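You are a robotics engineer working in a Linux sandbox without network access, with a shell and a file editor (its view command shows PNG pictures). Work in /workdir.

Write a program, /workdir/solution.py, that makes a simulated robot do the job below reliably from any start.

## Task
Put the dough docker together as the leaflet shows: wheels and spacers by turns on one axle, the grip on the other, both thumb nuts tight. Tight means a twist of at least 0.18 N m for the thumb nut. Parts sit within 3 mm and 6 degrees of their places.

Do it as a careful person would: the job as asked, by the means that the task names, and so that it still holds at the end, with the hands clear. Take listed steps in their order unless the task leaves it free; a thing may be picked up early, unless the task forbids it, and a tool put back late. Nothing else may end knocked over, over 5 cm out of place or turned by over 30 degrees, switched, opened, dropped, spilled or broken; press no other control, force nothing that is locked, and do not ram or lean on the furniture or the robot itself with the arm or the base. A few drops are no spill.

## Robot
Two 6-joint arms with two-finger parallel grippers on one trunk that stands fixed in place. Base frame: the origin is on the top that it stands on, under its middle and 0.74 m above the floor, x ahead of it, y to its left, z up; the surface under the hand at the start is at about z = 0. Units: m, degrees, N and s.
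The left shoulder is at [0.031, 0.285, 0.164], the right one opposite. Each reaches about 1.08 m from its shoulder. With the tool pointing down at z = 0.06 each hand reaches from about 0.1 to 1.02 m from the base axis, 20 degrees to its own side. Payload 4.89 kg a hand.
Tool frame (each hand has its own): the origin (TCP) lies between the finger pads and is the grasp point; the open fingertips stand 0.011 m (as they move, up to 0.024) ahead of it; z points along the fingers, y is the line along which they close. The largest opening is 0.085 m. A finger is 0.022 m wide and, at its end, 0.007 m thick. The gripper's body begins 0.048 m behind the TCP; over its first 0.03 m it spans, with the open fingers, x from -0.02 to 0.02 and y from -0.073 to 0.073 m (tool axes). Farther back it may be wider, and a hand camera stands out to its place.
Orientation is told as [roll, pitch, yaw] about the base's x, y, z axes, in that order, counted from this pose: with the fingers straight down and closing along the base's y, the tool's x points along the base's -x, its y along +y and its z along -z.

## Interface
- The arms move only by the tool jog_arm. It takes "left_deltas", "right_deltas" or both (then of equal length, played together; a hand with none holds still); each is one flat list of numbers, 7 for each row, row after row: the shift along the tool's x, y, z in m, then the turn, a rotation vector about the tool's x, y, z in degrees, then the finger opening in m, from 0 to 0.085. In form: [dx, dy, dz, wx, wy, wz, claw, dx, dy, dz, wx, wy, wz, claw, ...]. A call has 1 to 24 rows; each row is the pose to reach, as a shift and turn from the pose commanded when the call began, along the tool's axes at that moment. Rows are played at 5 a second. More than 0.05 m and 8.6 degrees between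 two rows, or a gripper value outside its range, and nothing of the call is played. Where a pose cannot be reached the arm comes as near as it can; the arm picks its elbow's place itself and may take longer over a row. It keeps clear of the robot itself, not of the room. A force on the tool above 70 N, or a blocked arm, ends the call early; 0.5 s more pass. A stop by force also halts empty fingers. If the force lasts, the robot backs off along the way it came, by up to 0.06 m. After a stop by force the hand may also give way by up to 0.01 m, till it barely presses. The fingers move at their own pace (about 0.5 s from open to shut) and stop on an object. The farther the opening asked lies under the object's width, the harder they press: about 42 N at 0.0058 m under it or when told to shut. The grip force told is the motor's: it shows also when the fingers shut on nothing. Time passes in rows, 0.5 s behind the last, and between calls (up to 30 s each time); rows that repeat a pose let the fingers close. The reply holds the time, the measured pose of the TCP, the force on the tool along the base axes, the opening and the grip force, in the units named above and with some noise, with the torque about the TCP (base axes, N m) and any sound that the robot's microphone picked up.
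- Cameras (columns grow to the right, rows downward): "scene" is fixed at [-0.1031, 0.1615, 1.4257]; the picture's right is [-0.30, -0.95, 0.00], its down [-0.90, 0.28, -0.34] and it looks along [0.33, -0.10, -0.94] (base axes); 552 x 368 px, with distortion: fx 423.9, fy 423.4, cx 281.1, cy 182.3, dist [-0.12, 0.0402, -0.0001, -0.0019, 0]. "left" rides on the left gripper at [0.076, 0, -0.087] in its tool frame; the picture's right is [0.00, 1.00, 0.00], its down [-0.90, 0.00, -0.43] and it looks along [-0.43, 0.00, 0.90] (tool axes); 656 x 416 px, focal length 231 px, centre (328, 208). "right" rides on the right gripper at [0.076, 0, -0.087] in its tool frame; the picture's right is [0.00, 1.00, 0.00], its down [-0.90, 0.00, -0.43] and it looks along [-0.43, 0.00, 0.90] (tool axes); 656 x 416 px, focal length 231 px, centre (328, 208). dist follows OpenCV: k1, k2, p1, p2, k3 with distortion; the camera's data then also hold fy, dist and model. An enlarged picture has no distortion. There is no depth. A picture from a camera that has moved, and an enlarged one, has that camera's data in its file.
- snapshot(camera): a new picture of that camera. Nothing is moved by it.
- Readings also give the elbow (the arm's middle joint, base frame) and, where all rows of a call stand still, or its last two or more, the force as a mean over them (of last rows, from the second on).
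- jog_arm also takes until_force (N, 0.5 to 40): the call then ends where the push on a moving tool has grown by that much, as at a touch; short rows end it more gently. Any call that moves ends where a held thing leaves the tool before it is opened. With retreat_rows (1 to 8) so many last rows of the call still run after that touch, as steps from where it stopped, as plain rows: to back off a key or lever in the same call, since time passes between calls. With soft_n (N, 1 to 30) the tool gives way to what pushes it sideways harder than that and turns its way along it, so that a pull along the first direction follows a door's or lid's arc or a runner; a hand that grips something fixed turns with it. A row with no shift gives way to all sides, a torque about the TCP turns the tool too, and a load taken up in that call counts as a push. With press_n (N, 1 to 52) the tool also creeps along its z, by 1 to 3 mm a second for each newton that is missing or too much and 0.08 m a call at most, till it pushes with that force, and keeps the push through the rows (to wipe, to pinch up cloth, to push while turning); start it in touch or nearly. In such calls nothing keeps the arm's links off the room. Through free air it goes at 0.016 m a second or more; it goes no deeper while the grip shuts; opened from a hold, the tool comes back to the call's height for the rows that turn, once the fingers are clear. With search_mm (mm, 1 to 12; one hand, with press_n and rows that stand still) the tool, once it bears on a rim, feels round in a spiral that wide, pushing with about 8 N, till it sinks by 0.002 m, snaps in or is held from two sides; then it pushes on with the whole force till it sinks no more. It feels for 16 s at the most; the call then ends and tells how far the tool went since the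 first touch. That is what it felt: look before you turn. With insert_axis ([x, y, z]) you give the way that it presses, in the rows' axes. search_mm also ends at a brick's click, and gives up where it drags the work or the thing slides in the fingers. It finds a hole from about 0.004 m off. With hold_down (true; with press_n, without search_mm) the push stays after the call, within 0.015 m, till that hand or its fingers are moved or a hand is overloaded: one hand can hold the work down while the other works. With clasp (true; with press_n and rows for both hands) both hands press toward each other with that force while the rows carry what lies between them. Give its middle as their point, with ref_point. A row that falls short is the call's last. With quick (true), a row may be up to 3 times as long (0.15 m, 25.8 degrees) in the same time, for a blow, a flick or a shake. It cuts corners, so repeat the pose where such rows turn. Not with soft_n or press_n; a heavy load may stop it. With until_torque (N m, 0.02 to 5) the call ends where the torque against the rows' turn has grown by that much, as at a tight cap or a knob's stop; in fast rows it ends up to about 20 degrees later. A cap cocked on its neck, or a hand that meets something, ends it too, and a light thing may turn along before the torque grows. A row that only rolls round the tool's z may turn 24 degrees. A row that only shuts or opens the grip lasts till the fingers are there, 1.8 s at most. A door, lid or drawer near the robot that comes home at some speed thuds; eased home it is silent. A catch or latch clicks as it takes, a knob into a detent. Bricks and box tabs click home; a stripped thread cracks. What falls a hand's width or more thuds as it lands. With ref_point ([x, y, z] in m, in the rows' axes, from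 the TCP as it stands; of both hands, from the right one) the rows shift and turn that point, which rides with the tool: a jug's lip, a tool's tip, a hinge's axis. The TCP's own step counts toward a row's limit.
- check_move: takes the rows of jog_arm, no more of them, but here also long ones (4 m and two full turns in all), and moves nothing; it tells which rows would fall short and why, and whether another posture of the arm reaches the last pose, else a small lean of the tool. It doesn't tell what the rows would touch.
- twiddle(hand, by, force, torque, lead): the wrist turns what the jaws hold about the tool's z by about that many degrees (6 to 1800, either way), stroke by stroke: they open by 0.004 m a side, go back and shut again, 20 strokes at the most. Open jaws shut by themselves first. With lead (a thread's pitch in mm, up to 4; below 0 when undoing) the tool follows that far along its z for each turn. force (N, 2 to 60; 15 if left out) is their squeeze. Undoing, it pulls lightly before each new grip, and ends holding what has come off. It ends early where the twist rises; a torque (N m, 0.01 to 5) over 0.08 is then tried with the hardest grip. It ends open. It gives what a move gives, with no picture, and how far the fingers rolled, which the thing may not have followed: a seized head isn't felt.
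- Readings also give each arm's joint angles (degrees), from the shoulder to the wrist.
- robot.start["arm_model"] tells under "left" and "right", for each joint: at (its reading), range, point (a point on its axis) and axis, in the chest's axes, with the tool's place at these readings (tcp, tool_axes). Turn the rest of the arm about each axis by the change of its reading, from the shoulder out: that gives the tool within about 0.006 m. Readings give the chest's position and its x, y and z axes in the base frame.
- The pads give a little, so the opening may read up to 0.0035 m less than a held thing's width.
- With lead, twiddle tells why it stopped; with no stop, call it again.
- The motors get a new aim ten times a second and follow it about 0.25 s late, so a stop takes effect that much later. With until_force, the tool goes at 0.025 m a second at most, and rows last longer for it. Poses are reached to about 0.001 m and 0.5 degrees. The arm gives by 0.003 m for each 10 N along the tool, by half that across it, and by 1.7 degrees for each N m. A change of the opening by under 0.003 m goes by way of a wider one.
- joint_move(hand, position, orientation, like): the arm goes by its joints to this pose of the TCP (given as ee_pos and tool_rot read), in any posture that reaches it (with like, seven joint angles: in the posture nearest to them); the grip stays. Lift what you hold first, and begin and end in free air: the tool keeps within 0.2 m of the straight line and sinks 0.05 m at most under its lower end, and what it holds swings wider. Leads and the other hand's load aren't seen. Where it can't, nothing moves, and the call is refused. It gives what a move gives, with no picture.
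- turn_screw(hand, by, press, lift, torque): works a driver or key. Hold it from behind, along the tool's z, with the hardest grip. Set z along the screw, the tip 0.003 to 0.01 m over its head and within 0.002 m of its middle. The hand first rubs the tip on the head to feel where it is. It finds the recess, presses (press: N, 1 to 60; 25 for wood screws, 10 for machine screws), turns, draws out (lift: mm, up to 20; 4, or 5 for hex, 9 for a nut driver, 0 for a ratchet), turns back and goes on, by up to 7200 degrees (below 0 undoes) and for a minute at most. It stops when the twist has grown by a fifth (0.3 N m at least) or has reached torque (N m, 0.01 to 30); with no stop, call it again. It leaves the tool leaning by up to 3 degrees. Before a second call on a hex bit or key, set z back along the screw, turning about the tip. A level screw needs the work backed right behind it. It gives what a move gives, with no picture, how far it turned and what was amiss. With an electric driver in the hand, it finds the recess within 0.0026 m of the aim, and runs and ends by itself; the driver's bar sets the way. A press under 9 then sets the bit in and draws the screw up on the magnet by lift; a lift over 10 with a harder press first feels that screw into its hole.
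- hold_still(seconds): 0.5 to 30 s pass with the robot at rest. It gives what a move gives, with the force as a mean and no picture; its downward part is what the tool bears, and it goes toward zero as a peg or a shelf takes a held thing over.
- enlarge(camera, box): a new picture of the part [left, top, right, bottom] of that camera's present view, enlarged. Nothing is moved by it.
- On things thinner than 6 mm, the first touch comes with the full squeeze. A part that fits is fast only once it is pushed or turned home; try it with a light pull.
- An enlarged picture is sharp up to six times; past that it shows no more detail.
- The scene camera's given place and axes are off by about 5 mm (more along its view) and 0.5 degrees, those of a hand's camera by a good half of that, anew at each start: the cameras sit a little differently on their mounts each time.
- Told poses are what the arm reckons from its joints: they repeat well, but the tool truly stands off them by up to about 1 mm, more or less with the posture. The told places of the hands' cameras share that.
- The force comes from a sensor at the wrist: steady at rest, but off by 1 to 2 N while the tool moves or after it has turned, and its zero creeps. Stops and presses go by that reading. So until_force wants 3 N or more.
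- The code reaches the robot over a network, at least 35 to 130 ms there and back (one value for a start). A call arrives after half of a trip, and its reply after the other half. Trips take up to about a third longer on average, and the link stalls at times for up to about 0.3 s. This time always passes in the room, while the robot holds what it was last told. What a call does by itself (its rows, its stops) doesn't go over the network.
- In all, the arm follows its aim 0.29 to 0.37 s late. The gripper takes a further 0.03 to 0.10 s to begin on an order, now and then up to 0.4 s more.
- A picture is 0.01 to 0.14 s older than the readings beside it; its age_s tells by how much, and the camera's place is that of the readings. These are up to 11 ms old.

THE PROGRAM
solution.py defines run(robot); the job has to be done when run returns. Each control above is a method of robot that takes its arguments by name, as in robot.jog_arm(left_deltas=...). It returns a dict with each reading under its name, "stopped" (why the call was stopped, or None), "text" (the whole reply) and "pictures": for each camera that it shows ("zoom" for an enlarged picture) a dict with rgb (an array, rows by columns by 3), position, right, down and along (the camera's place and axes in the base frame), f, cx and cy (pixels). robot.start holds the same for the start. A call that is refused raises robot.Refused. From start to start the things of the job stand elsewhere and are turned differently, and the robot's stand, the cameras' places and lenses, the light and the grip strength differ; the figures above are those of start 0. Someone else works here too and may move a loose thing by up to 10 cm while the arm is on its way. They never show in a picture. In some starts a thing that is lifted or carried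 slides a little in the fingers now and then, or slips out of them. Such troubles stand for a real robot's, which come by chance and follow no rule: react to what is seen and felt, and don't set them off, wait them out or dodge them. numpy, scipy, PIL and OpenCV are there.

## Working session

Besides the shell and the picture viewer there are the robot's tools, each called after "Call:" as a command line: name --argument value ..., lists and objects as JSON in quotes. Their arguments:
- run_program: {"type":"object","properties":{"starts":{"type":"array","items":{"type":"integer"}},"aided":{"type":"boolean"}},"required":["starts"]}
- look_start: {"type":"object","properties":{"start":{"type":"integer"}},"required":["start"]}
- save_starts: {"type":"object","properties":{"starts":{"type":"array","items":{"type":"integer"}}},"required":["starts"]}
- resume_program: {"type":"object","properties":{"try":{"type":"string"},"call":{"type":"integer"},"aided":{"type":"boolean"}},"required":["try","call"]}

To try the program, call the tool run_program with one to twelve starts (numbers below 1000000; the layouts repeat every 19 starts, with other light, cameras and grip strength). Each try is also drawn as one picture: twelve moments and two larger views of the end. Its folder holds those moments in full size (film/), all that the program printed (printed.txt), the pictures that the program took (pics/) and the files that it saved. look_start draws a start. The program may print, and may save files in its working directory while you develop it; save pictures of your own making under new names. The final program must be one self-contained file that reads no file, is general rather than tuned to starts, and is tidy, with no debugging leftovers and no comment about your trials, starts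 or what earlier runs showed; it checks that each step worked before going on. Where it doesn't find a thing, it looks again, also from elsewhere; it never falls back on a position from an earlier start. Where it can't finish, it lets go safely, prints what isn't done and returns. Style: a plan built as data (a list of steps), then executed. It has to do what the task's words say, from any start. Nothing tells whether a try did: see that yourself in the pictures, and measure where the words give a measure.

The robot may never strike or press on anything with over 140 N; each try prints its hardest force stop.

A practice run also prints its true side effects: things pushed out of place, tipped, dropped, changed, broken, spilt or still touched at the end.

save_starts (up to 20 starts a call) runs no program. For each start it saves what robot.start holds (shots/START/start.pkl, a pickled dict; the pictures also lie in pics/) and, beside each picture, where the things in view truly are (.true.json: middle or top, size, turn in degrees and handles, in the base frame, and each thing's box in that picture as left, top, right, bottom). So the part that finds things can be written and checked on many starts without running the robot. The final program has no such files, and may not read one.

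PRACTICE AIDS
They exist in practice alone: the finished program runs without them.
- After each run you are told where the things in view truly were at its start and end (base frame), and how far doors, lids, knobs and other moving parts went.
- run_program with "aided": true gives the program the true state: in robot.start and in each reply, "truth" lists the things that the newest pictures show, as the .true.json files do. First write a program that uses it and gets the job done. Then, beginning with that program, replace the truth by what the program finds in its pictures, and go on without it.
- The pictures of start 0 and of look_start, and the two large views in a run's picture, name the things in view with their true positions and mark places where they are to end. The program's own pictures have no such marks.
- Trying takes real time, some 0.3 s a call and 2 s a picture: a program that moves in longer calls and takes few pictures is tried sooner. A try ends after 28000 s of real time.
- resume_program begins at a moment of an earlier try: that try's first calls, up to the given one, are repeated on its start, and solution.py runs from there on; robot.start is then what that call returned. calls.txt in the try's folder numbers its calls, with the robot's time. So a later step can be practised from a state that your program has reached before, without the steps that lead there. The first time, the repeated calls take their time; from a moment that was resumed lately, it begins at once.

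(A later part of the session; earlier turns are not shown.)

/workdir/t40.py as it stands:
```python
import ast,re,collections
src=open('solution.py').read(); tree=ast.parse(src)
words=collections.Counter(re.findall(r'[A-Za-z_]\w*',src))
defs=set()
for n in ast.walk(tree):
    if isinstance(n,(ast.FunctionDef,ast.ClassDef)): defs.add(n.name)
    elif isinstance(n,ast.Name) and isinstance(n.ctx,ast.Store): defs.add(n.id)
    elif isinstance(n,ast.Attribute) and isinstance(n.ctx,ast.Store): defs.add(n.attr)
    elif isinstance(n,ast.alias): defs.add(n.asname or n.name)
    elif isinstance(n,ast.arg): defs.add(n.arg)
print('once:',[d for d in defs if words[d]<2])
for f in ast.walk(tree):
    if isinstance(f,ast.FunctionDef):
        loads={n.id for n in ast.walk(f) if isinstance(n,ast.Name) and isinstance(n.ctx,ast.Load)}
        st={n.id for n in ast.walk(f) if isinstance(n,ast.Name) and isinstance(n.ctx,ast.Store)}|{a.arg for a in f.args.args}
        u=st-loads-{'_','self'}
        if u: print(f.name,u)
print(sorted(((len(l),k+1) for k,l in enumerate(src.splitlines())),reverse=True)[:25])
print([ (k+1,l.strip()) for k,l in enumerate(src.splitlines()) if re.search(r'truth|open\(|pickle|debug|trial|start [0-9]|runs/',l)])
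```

View /workdir/tmp/ends_045.png

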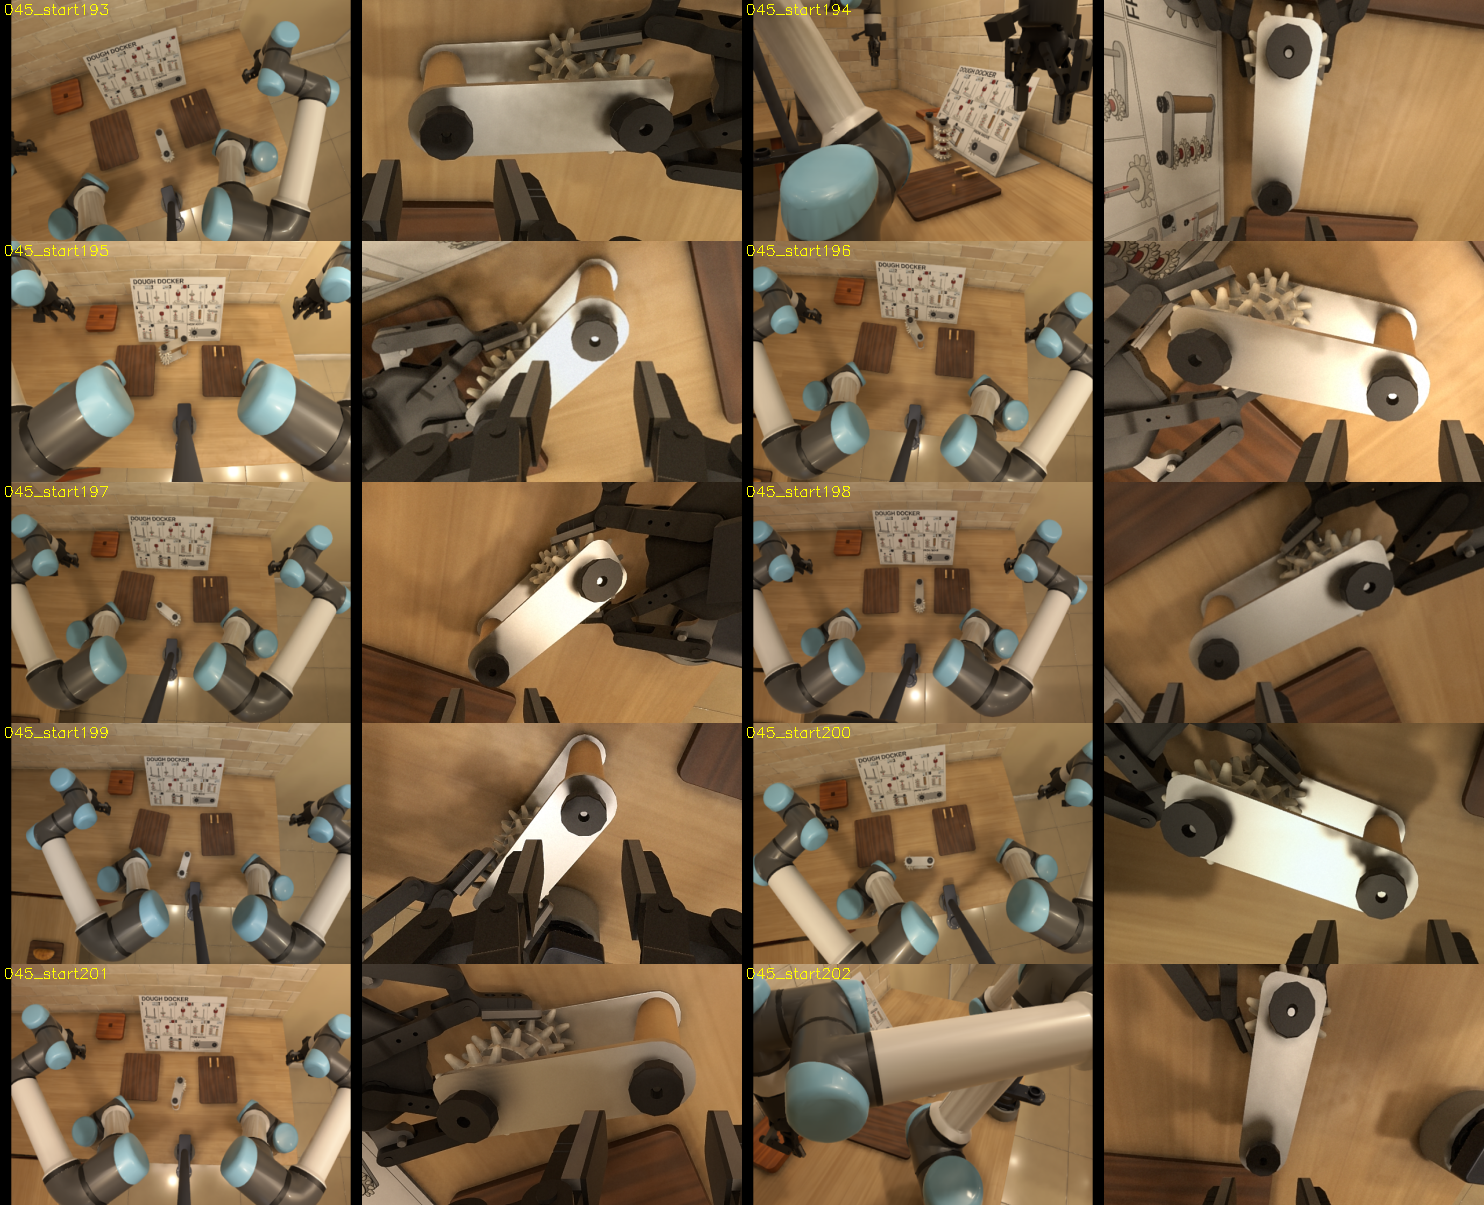

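View /workdir/tmp/ends_044.png

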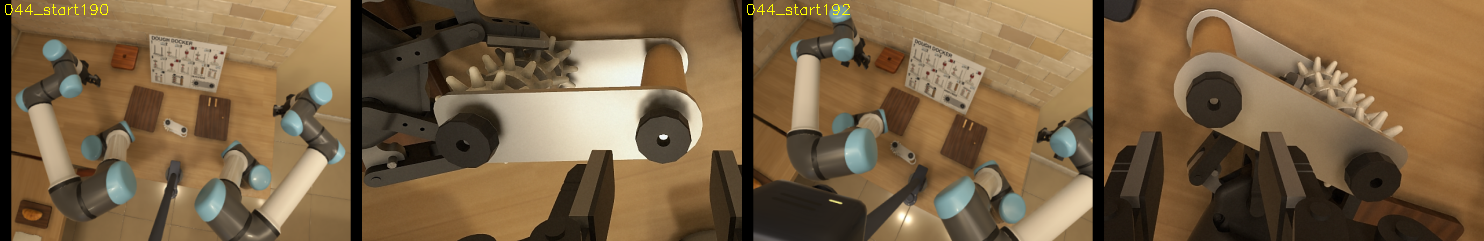

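View /workdir/runs/045_start202/film.png

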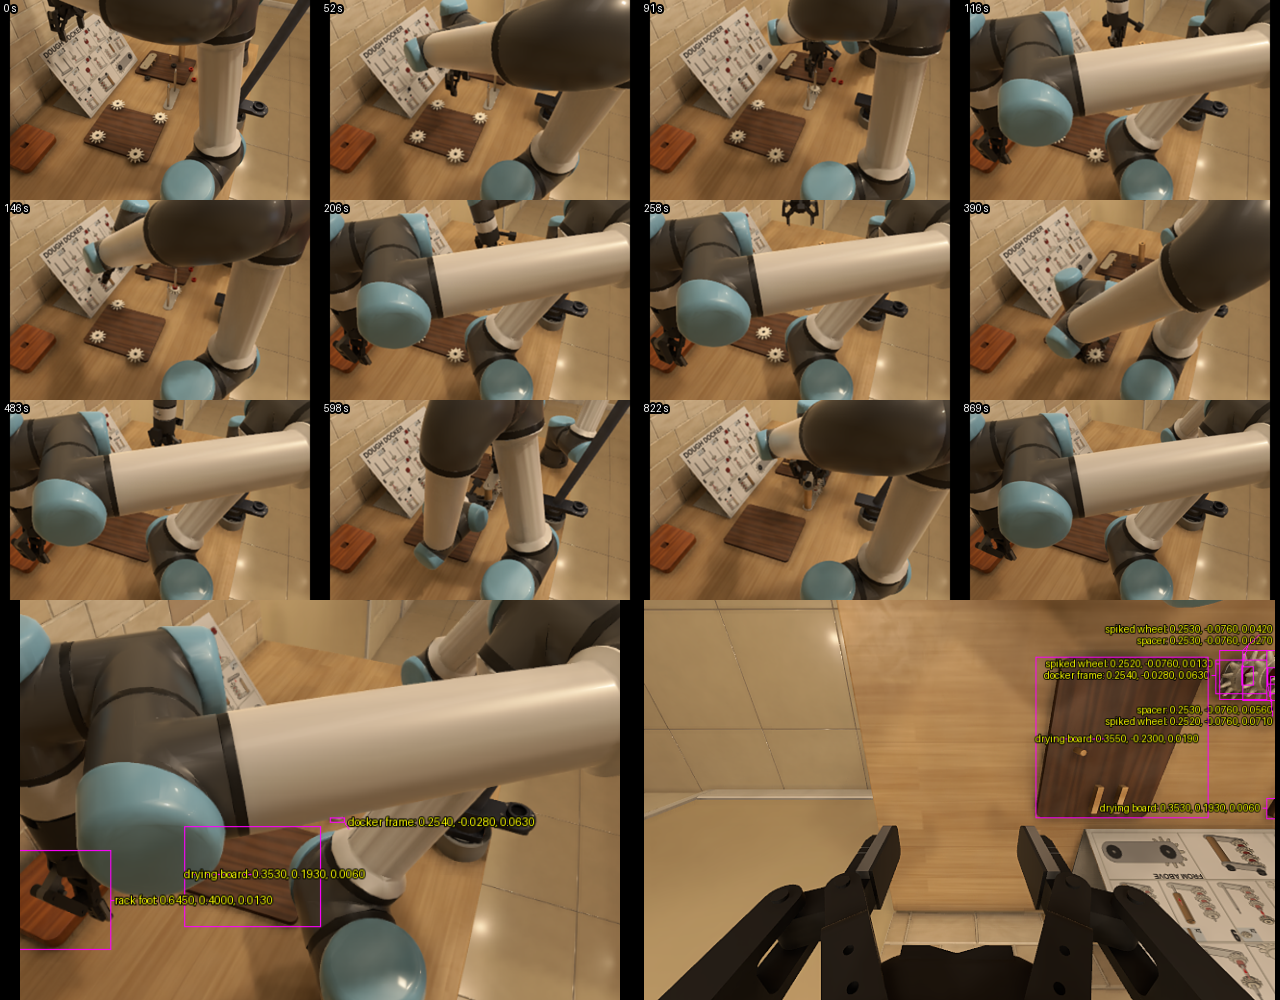

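View /workdir/runs/045_start195/film.png

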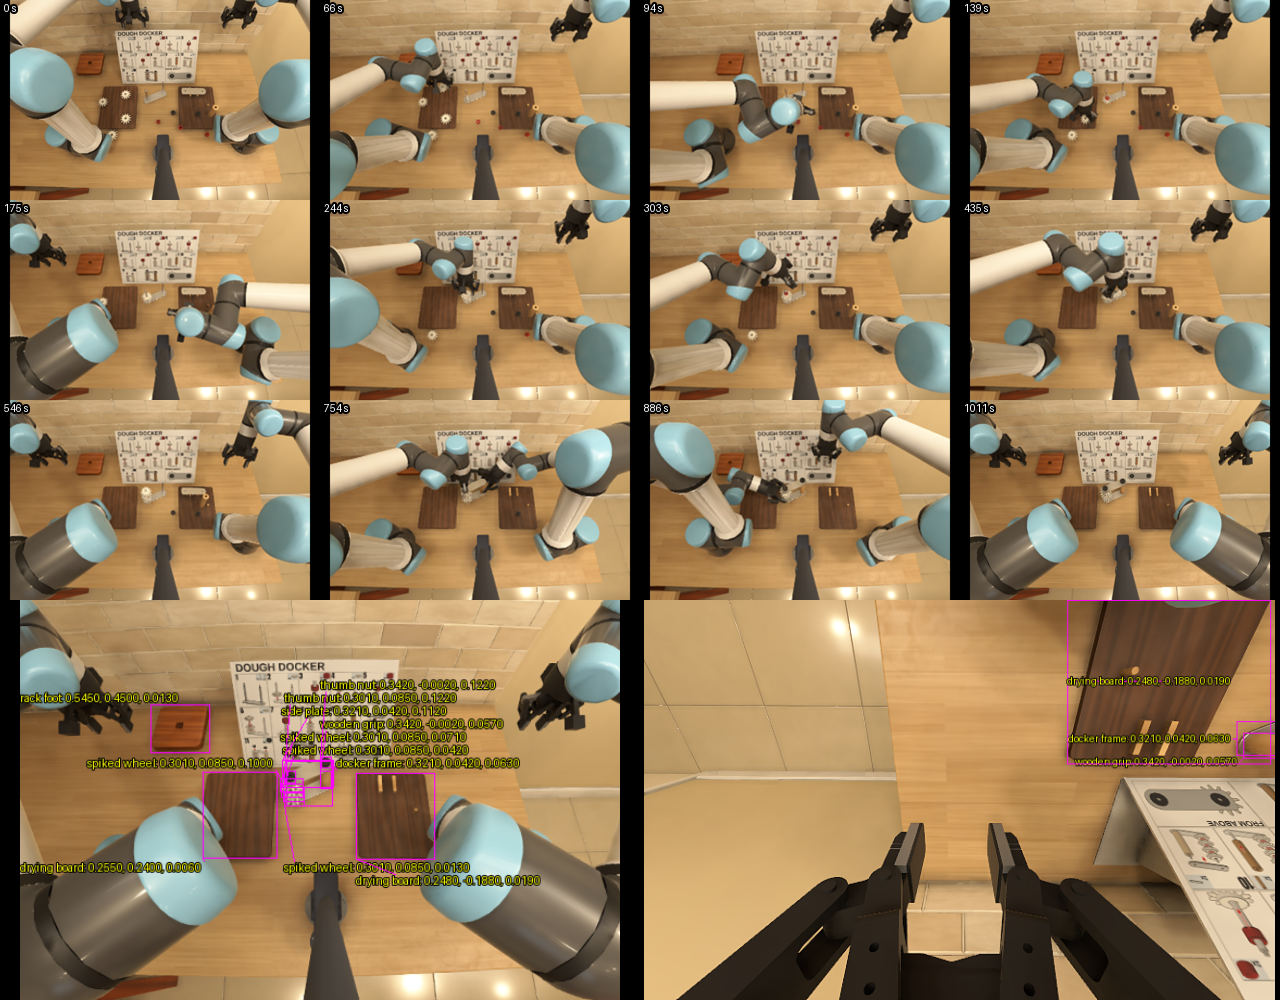

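```bash
cd /workdir && grep -n "not on its seat" solution.py; head -c 600 runs/045_start195/calls.txt; echo; for r in runs/045_start*; do echo $r $(grep -ciE "thud|left the tool|crack" $r/calls.txt); done; grep -niE "thud|left the tool|crack" runs/045_start*/calls.txt | cut -c1-260; ls runs/045_start195/pics/*.png | wc -l; python3 t40.py | tail -20
```

```text
1988:            raise Setback(f"the {step.part.name} is not on its seat")
1 1.1 s hold_still
2 3.0 s jog_arm
3 3.0 s snapshot
4 3.2 s snapshot
5 5.6 s jog_arm
6 5.7 s snapshot
7 5.8 s snapshot
8 9.6 s jog_arm
9 9.7 s snapshot
10 9.8 s snapshot
11 12.4 s jog_arm
12 12.5 s snapshot
13 12.6 s snapshot
14 14.6 s jog_arm
15 14.7 s snapshot
16 14.8 s snapshot
17 16.8 s jog_arm
18 16.9 s snapshot
19 17.0 s snapshot
20 47.1 s check_move
21 48.6 s jog_arm
22 49.2 s check_move
23 51.0 s jog_arm
24 51.1 s snapshot
25 51.2 s enlarge
26 51.8 s check_move
27 53.5 s jog_arm
28 53.6 s enlarge
29 56.6 s check_move
30 58.3 s jog_arm
31 58.4 s enlarge
32 59.7 s jog_arm
33 61.6 s jog_a
runs/045_start193 0
runs/045_start194 0
runs/045_start195 0
runs/045_start196 0
runs/045_start197 0
runs/045_start198 0
runs/045_start199 0
runs/045_start200 0
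runs/045_start201 0
runs/045_start202 0
148
once: ['__str__', '__matmul__']
[(141, 443), (141, 434), (140, 632), (139, 1690), (138, 1796), (138, 1168), (137, 1756), (137, 1211), (137, 920), (135, 1556), (135, 464), (135, 311), (134, 2073), (133, 1958), (133, 1813), (133, 1278), (132, 1759), (132, 864), (132, 723), (131, 989), (131, 909), (131, 325), (129, 1962), (129, 1604), (129, 1411)]
[]
```

```bash
cd /workdir && sed -n 1965,1992p solution.py; awk '$2>255 && $2<400' runs/045_start195/calls.txt | tr '\n' ';' | cut -c1-3000; echo; ls runs/045_start195/pics/*.png | xargs -n1 basename | sort -n | tr '\n' ' '
```

```text
            self.arms.line(hand, tool_for(held, place, height))
        for force in (5, 9):
            self.arms.feel(hand, tool_for(held, place, lowest - MM), force, np.clip((STUD_TOP - lowest) / 20, MM, 3 * MM))
            if not caught():
                return
        self.arms.search(hand)
        if caught():
            raise Setback(f"the {held.shape.name} does not go on")

    def put_on(self, step):
        """Take a part and set it on the frame."""
        hand = next((hand for hand in HANDS if self.held[hand]), None) or self.take(step)
        self.park(OTHER[hand])
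        self.lower(hand, step, *self.hover(hand, step))
        self.let_go(hand, step.part)
        self.see_on_axle(hand, step)

    def slide_on(self, step):
        if step in self.scene.fitted:
            self.look_again(step)
        if step not in self.scene.fitted:
            self.put_on(step)
        if abs(self.scene.excess(step)) > 3 * MM:
            raise Setback(f"the {step.part.name} is not on its seat")
        self.scene.note(step, step.seated())

    # ---- screwing a nut on

173 255.2 s jog_arm;174 255.3 s snapshot;175 255.5 s enlarge;176 255.9 s check_move;177 257.6 s jog_arm;178 257.7 s enlarge;179 260.2 s check_move;180 263.5 s jog_arm;181 263.6 s enlarge;182 264.9 s jog_arm;183 266.8 s jog_arm;184 267.9 s jog_arm;185 269.1 s jog_arm;186 271.0 s jog_arm;187 272.6 s check_move;188 275.5 s jog_arm;189 275.6 s enlarge;190 276.4 s check_move;191 277.7 s jog_arm;192 277.8 s enlarge;193 278.2 s enlarge;194 280.3 s jog_arm;195 281.4 s jog_arm;196 286.9 s jog_arm;197 288.1 s jog_arm;198 289.8 s jog_arm;199 289.9 s enlarge;200 291.4 s hold_still;201 293.0 s jog_arm;202 293.2 s check_move;203 297.5 s jog_arm;204 298.3 s check_move;205 301.8 s jog_arm;206 301.9 s enlarge;207 303.1 s check_move;208 305.2 s jog_arm;209 305.3 s snapshot;210 305.5 s enlarge;211 305.9 s check_move;212 307.6 s jog_arm;213 307.7 s enlarge;214 309.2 s check_move;215 310.9 s jog_arm;216 311.0 s enlarge;217 312.2 s jog_arm;218 314.1 s jog_arm;219 315.3 s jog_arm;220 317.0 s jog_arm;221 319.3 s jog_arm;222 320.4 s hold_still;223 321.5 s jog_arm;224 322.9 s jog_arm;225 324.2 s jog_arm;226 324.3 s check_move;227 326.6 s jog_arm;228 326.7 s snapshot;229 327.0 s check_move;230 329.7 s jog_arm;231 329.8 s snapshot;232 330.0 s check_move;233 334.1 s jog_arm;234 334.2 s snapshot;235 334.4 s check_move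;236 337.1 s jog_arm;237 337.2 s snapshot;238 337.4 s check_move;239 339.5 s jog_arm;240 339.6 s snapshot;241 339.8 s check_move;242 341.9 s jog_arm;243 341.9 s snapshot;244 342.1 s check_move;245 343.9 s jog_arm;246 344.0 s check_move;247 345.7 s jog_arm;248 345.8 s snapshot;249 345.9 s check_move;250 348.5 s jog_arm;251 348.6 s snapshot;252 348.8 s check_move;253 352.9 s jog_arm;254 352.9 s snapshot;255 353.1 s check_move;256 355.4 s jog_arm;257 355.5 s snapshot;258 355.7 s check_move;259 357.6 s jog_arm;260 357.7 s snapshot;261 357.9 s check_move;262 359.8 s jog_arm;263 360.0 s snapshot;264 390.1 s check_move;265 391.6 s jog_arm;266 392.2 s check_move;267 395.7 s jog_arm;268 395.8 s enlarge;269 397.0 s check_move;270 399.5 s jog_arm;271 399.6 s enlarge;

000_left.png 000_right.png 000_scene.png 003_left.png 004_right.png 007_left.png 008_right.png 010_left.png 011_right.png 014_left.png 015_right.png 017_left.png 018_right.png 020_left.png 021_right.png 027_left.png 028_zoom.png 032_zoom.png 035_zoom.png 045_zoom.png 049_zoom.png 050_zoom.png 058_zoom.png 062_left.png 063_zoom.png 066_zoom.png 070_zoom.png 080_zoom.png 083_zoom.png 084_zoom.png 093_zoom.png 096_left.png 097_zoom.png 100_zoom.png 104_zoom.png 113_zoom.png 117_zoom.png 118_zoom.png 126_zoom.png 132_right.png 133_zoom.png 137_zoom.png 140_zoom.png 149_zoom.png 152_zoom.png 153_zoom.png 161_zoom.png 167_left.png 168_zoom.png 171_zoom.png 175_zoom.png 184_zoom.png 187_zoom.png 188_zoom.png 195_zoom.png 200_right.png 201_zoom.png 205_zoom.png 208_zoom.png 217_zoom.png 220_zoom.png 221_zoom.png 228_zoom.png 235_zoom.png 239_left.png 240_zoom.png 243_zoom.png 246_zoom.png 259_left.png 262_left.png 265_left.png 269_left.png 272_left.png 275_left.png 280_right.png 283_right.png 286_right.png 290_right.png 293_right.png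 296_right.png 302_zoom.png 305_zoom.png 308_zoom.png 311_left.png 312_zoom.png 316_zoom.png 321_zoom.png 330_zoom.png 333_zoom.png 334_zoom.png 343_zoom.png 349_right.png 350_zoom.png 353_zoom.png 356_zoom.png 370_left.png 373_left.png 376_left.png 379_left.png 382_left.png 385_left.png 390_right.png 393_right.png 396_right.png 400_right.png 403_right.png 406_right.png 410_zoom.png 413_zoom.png 416_zoom.png 419_right.png 420_zoom.png 423_zoom.png 426_zoom.png 435_zoom.png 438_zoom.png 439_zoom.png 446_zoom.png 449_right.png 450_zoom.png 453_zoom.png 457_zoom.png 465_zoom.png 468_zoom.png 469_zoom.png 475_zoom.png 478_right.png 479_zoom.png 482_zoom.png 486_zoom.png 494_zoom.png 497_zoom.png 498_zoom.png 507_zoom.png 512_right.png 519_zoom.png 586_zoom.png 593_right.png 594_zoom.png 597_zoom.png 600_zoom.png 609_zoom.png 612_zoom.png 613_zoom.png 619_zoom.png 624_left.png 634_zoom.png 699_zoom.png 
```

```bash
cd /workdir && python3 - <<'E'
import cv2,numpy as np
n=['200_right','208_zoom','217_zoom','220_zoom','221_zoom','228_zoom','235_zoom','239_left','240_zoom','243_zoom','246_zoom','259_left','262_left','302_zoom','308_zoom','312_zoom']
ims=[]
for k in n:
    a=cv2.resize(cv2.imread(f'runs/045_start195/pics/{k}.png'),(380,241),interpolation=cv2.INTER_AREA)
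    cv2.putText(a,k,(3,14),0,.5,(0,255,255)); ims.append(a)
cv2.imwrite('tmp/s195.png',np.vstack([np.hstack(ims[k:k+4]) for k in range(0,16,4)]))
E
```

```text
(no output)
```

View /workdir/tmp/s195.png

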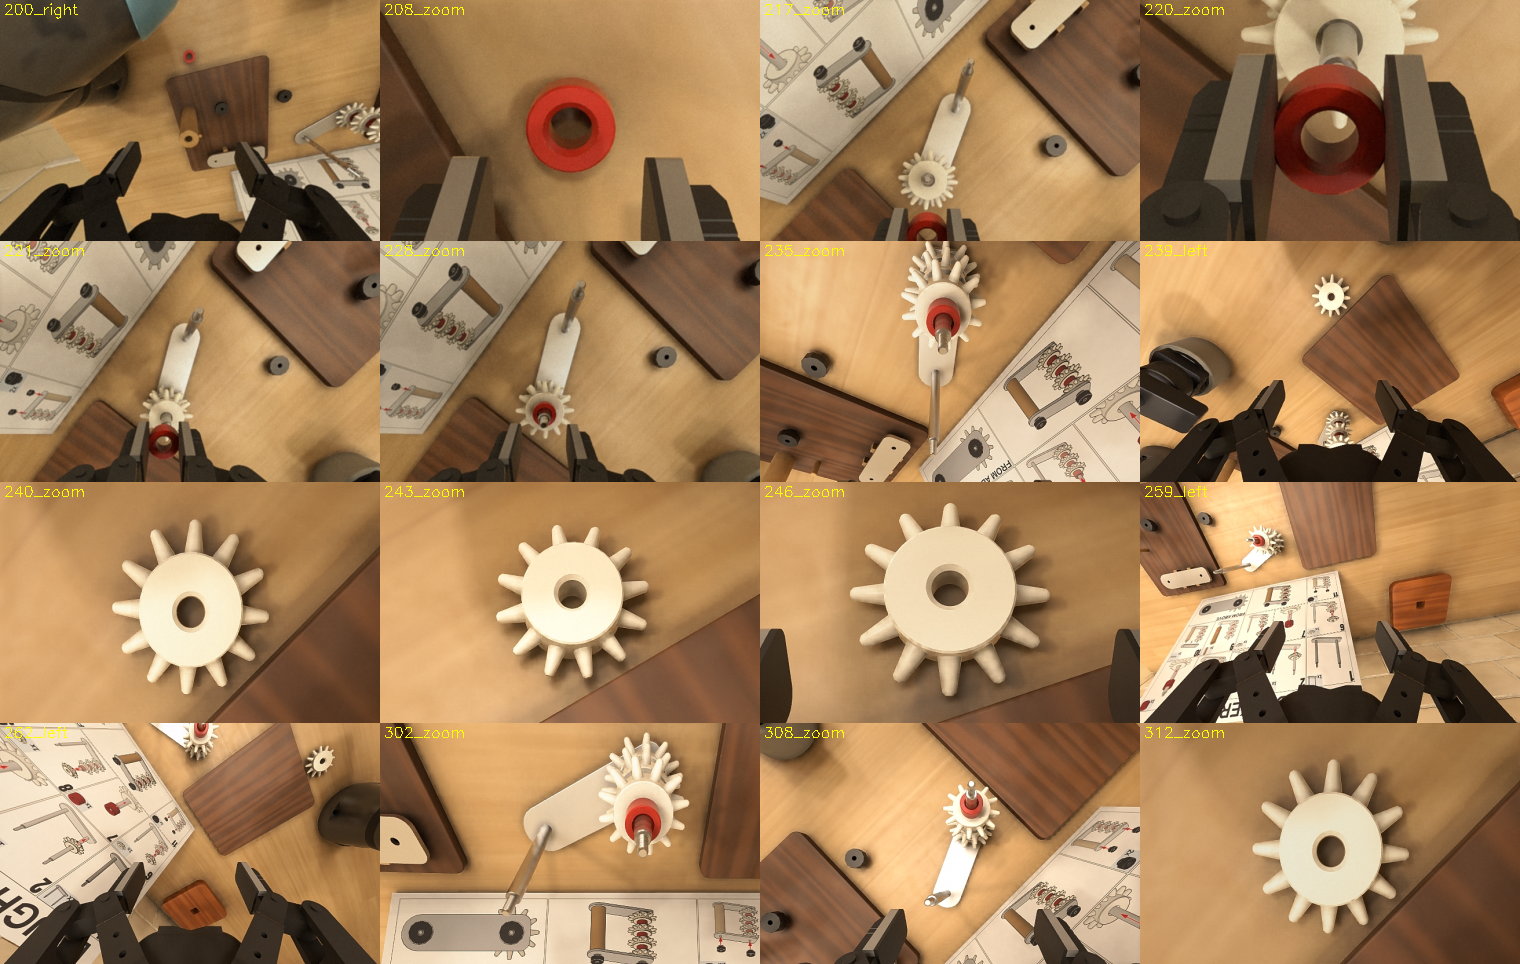

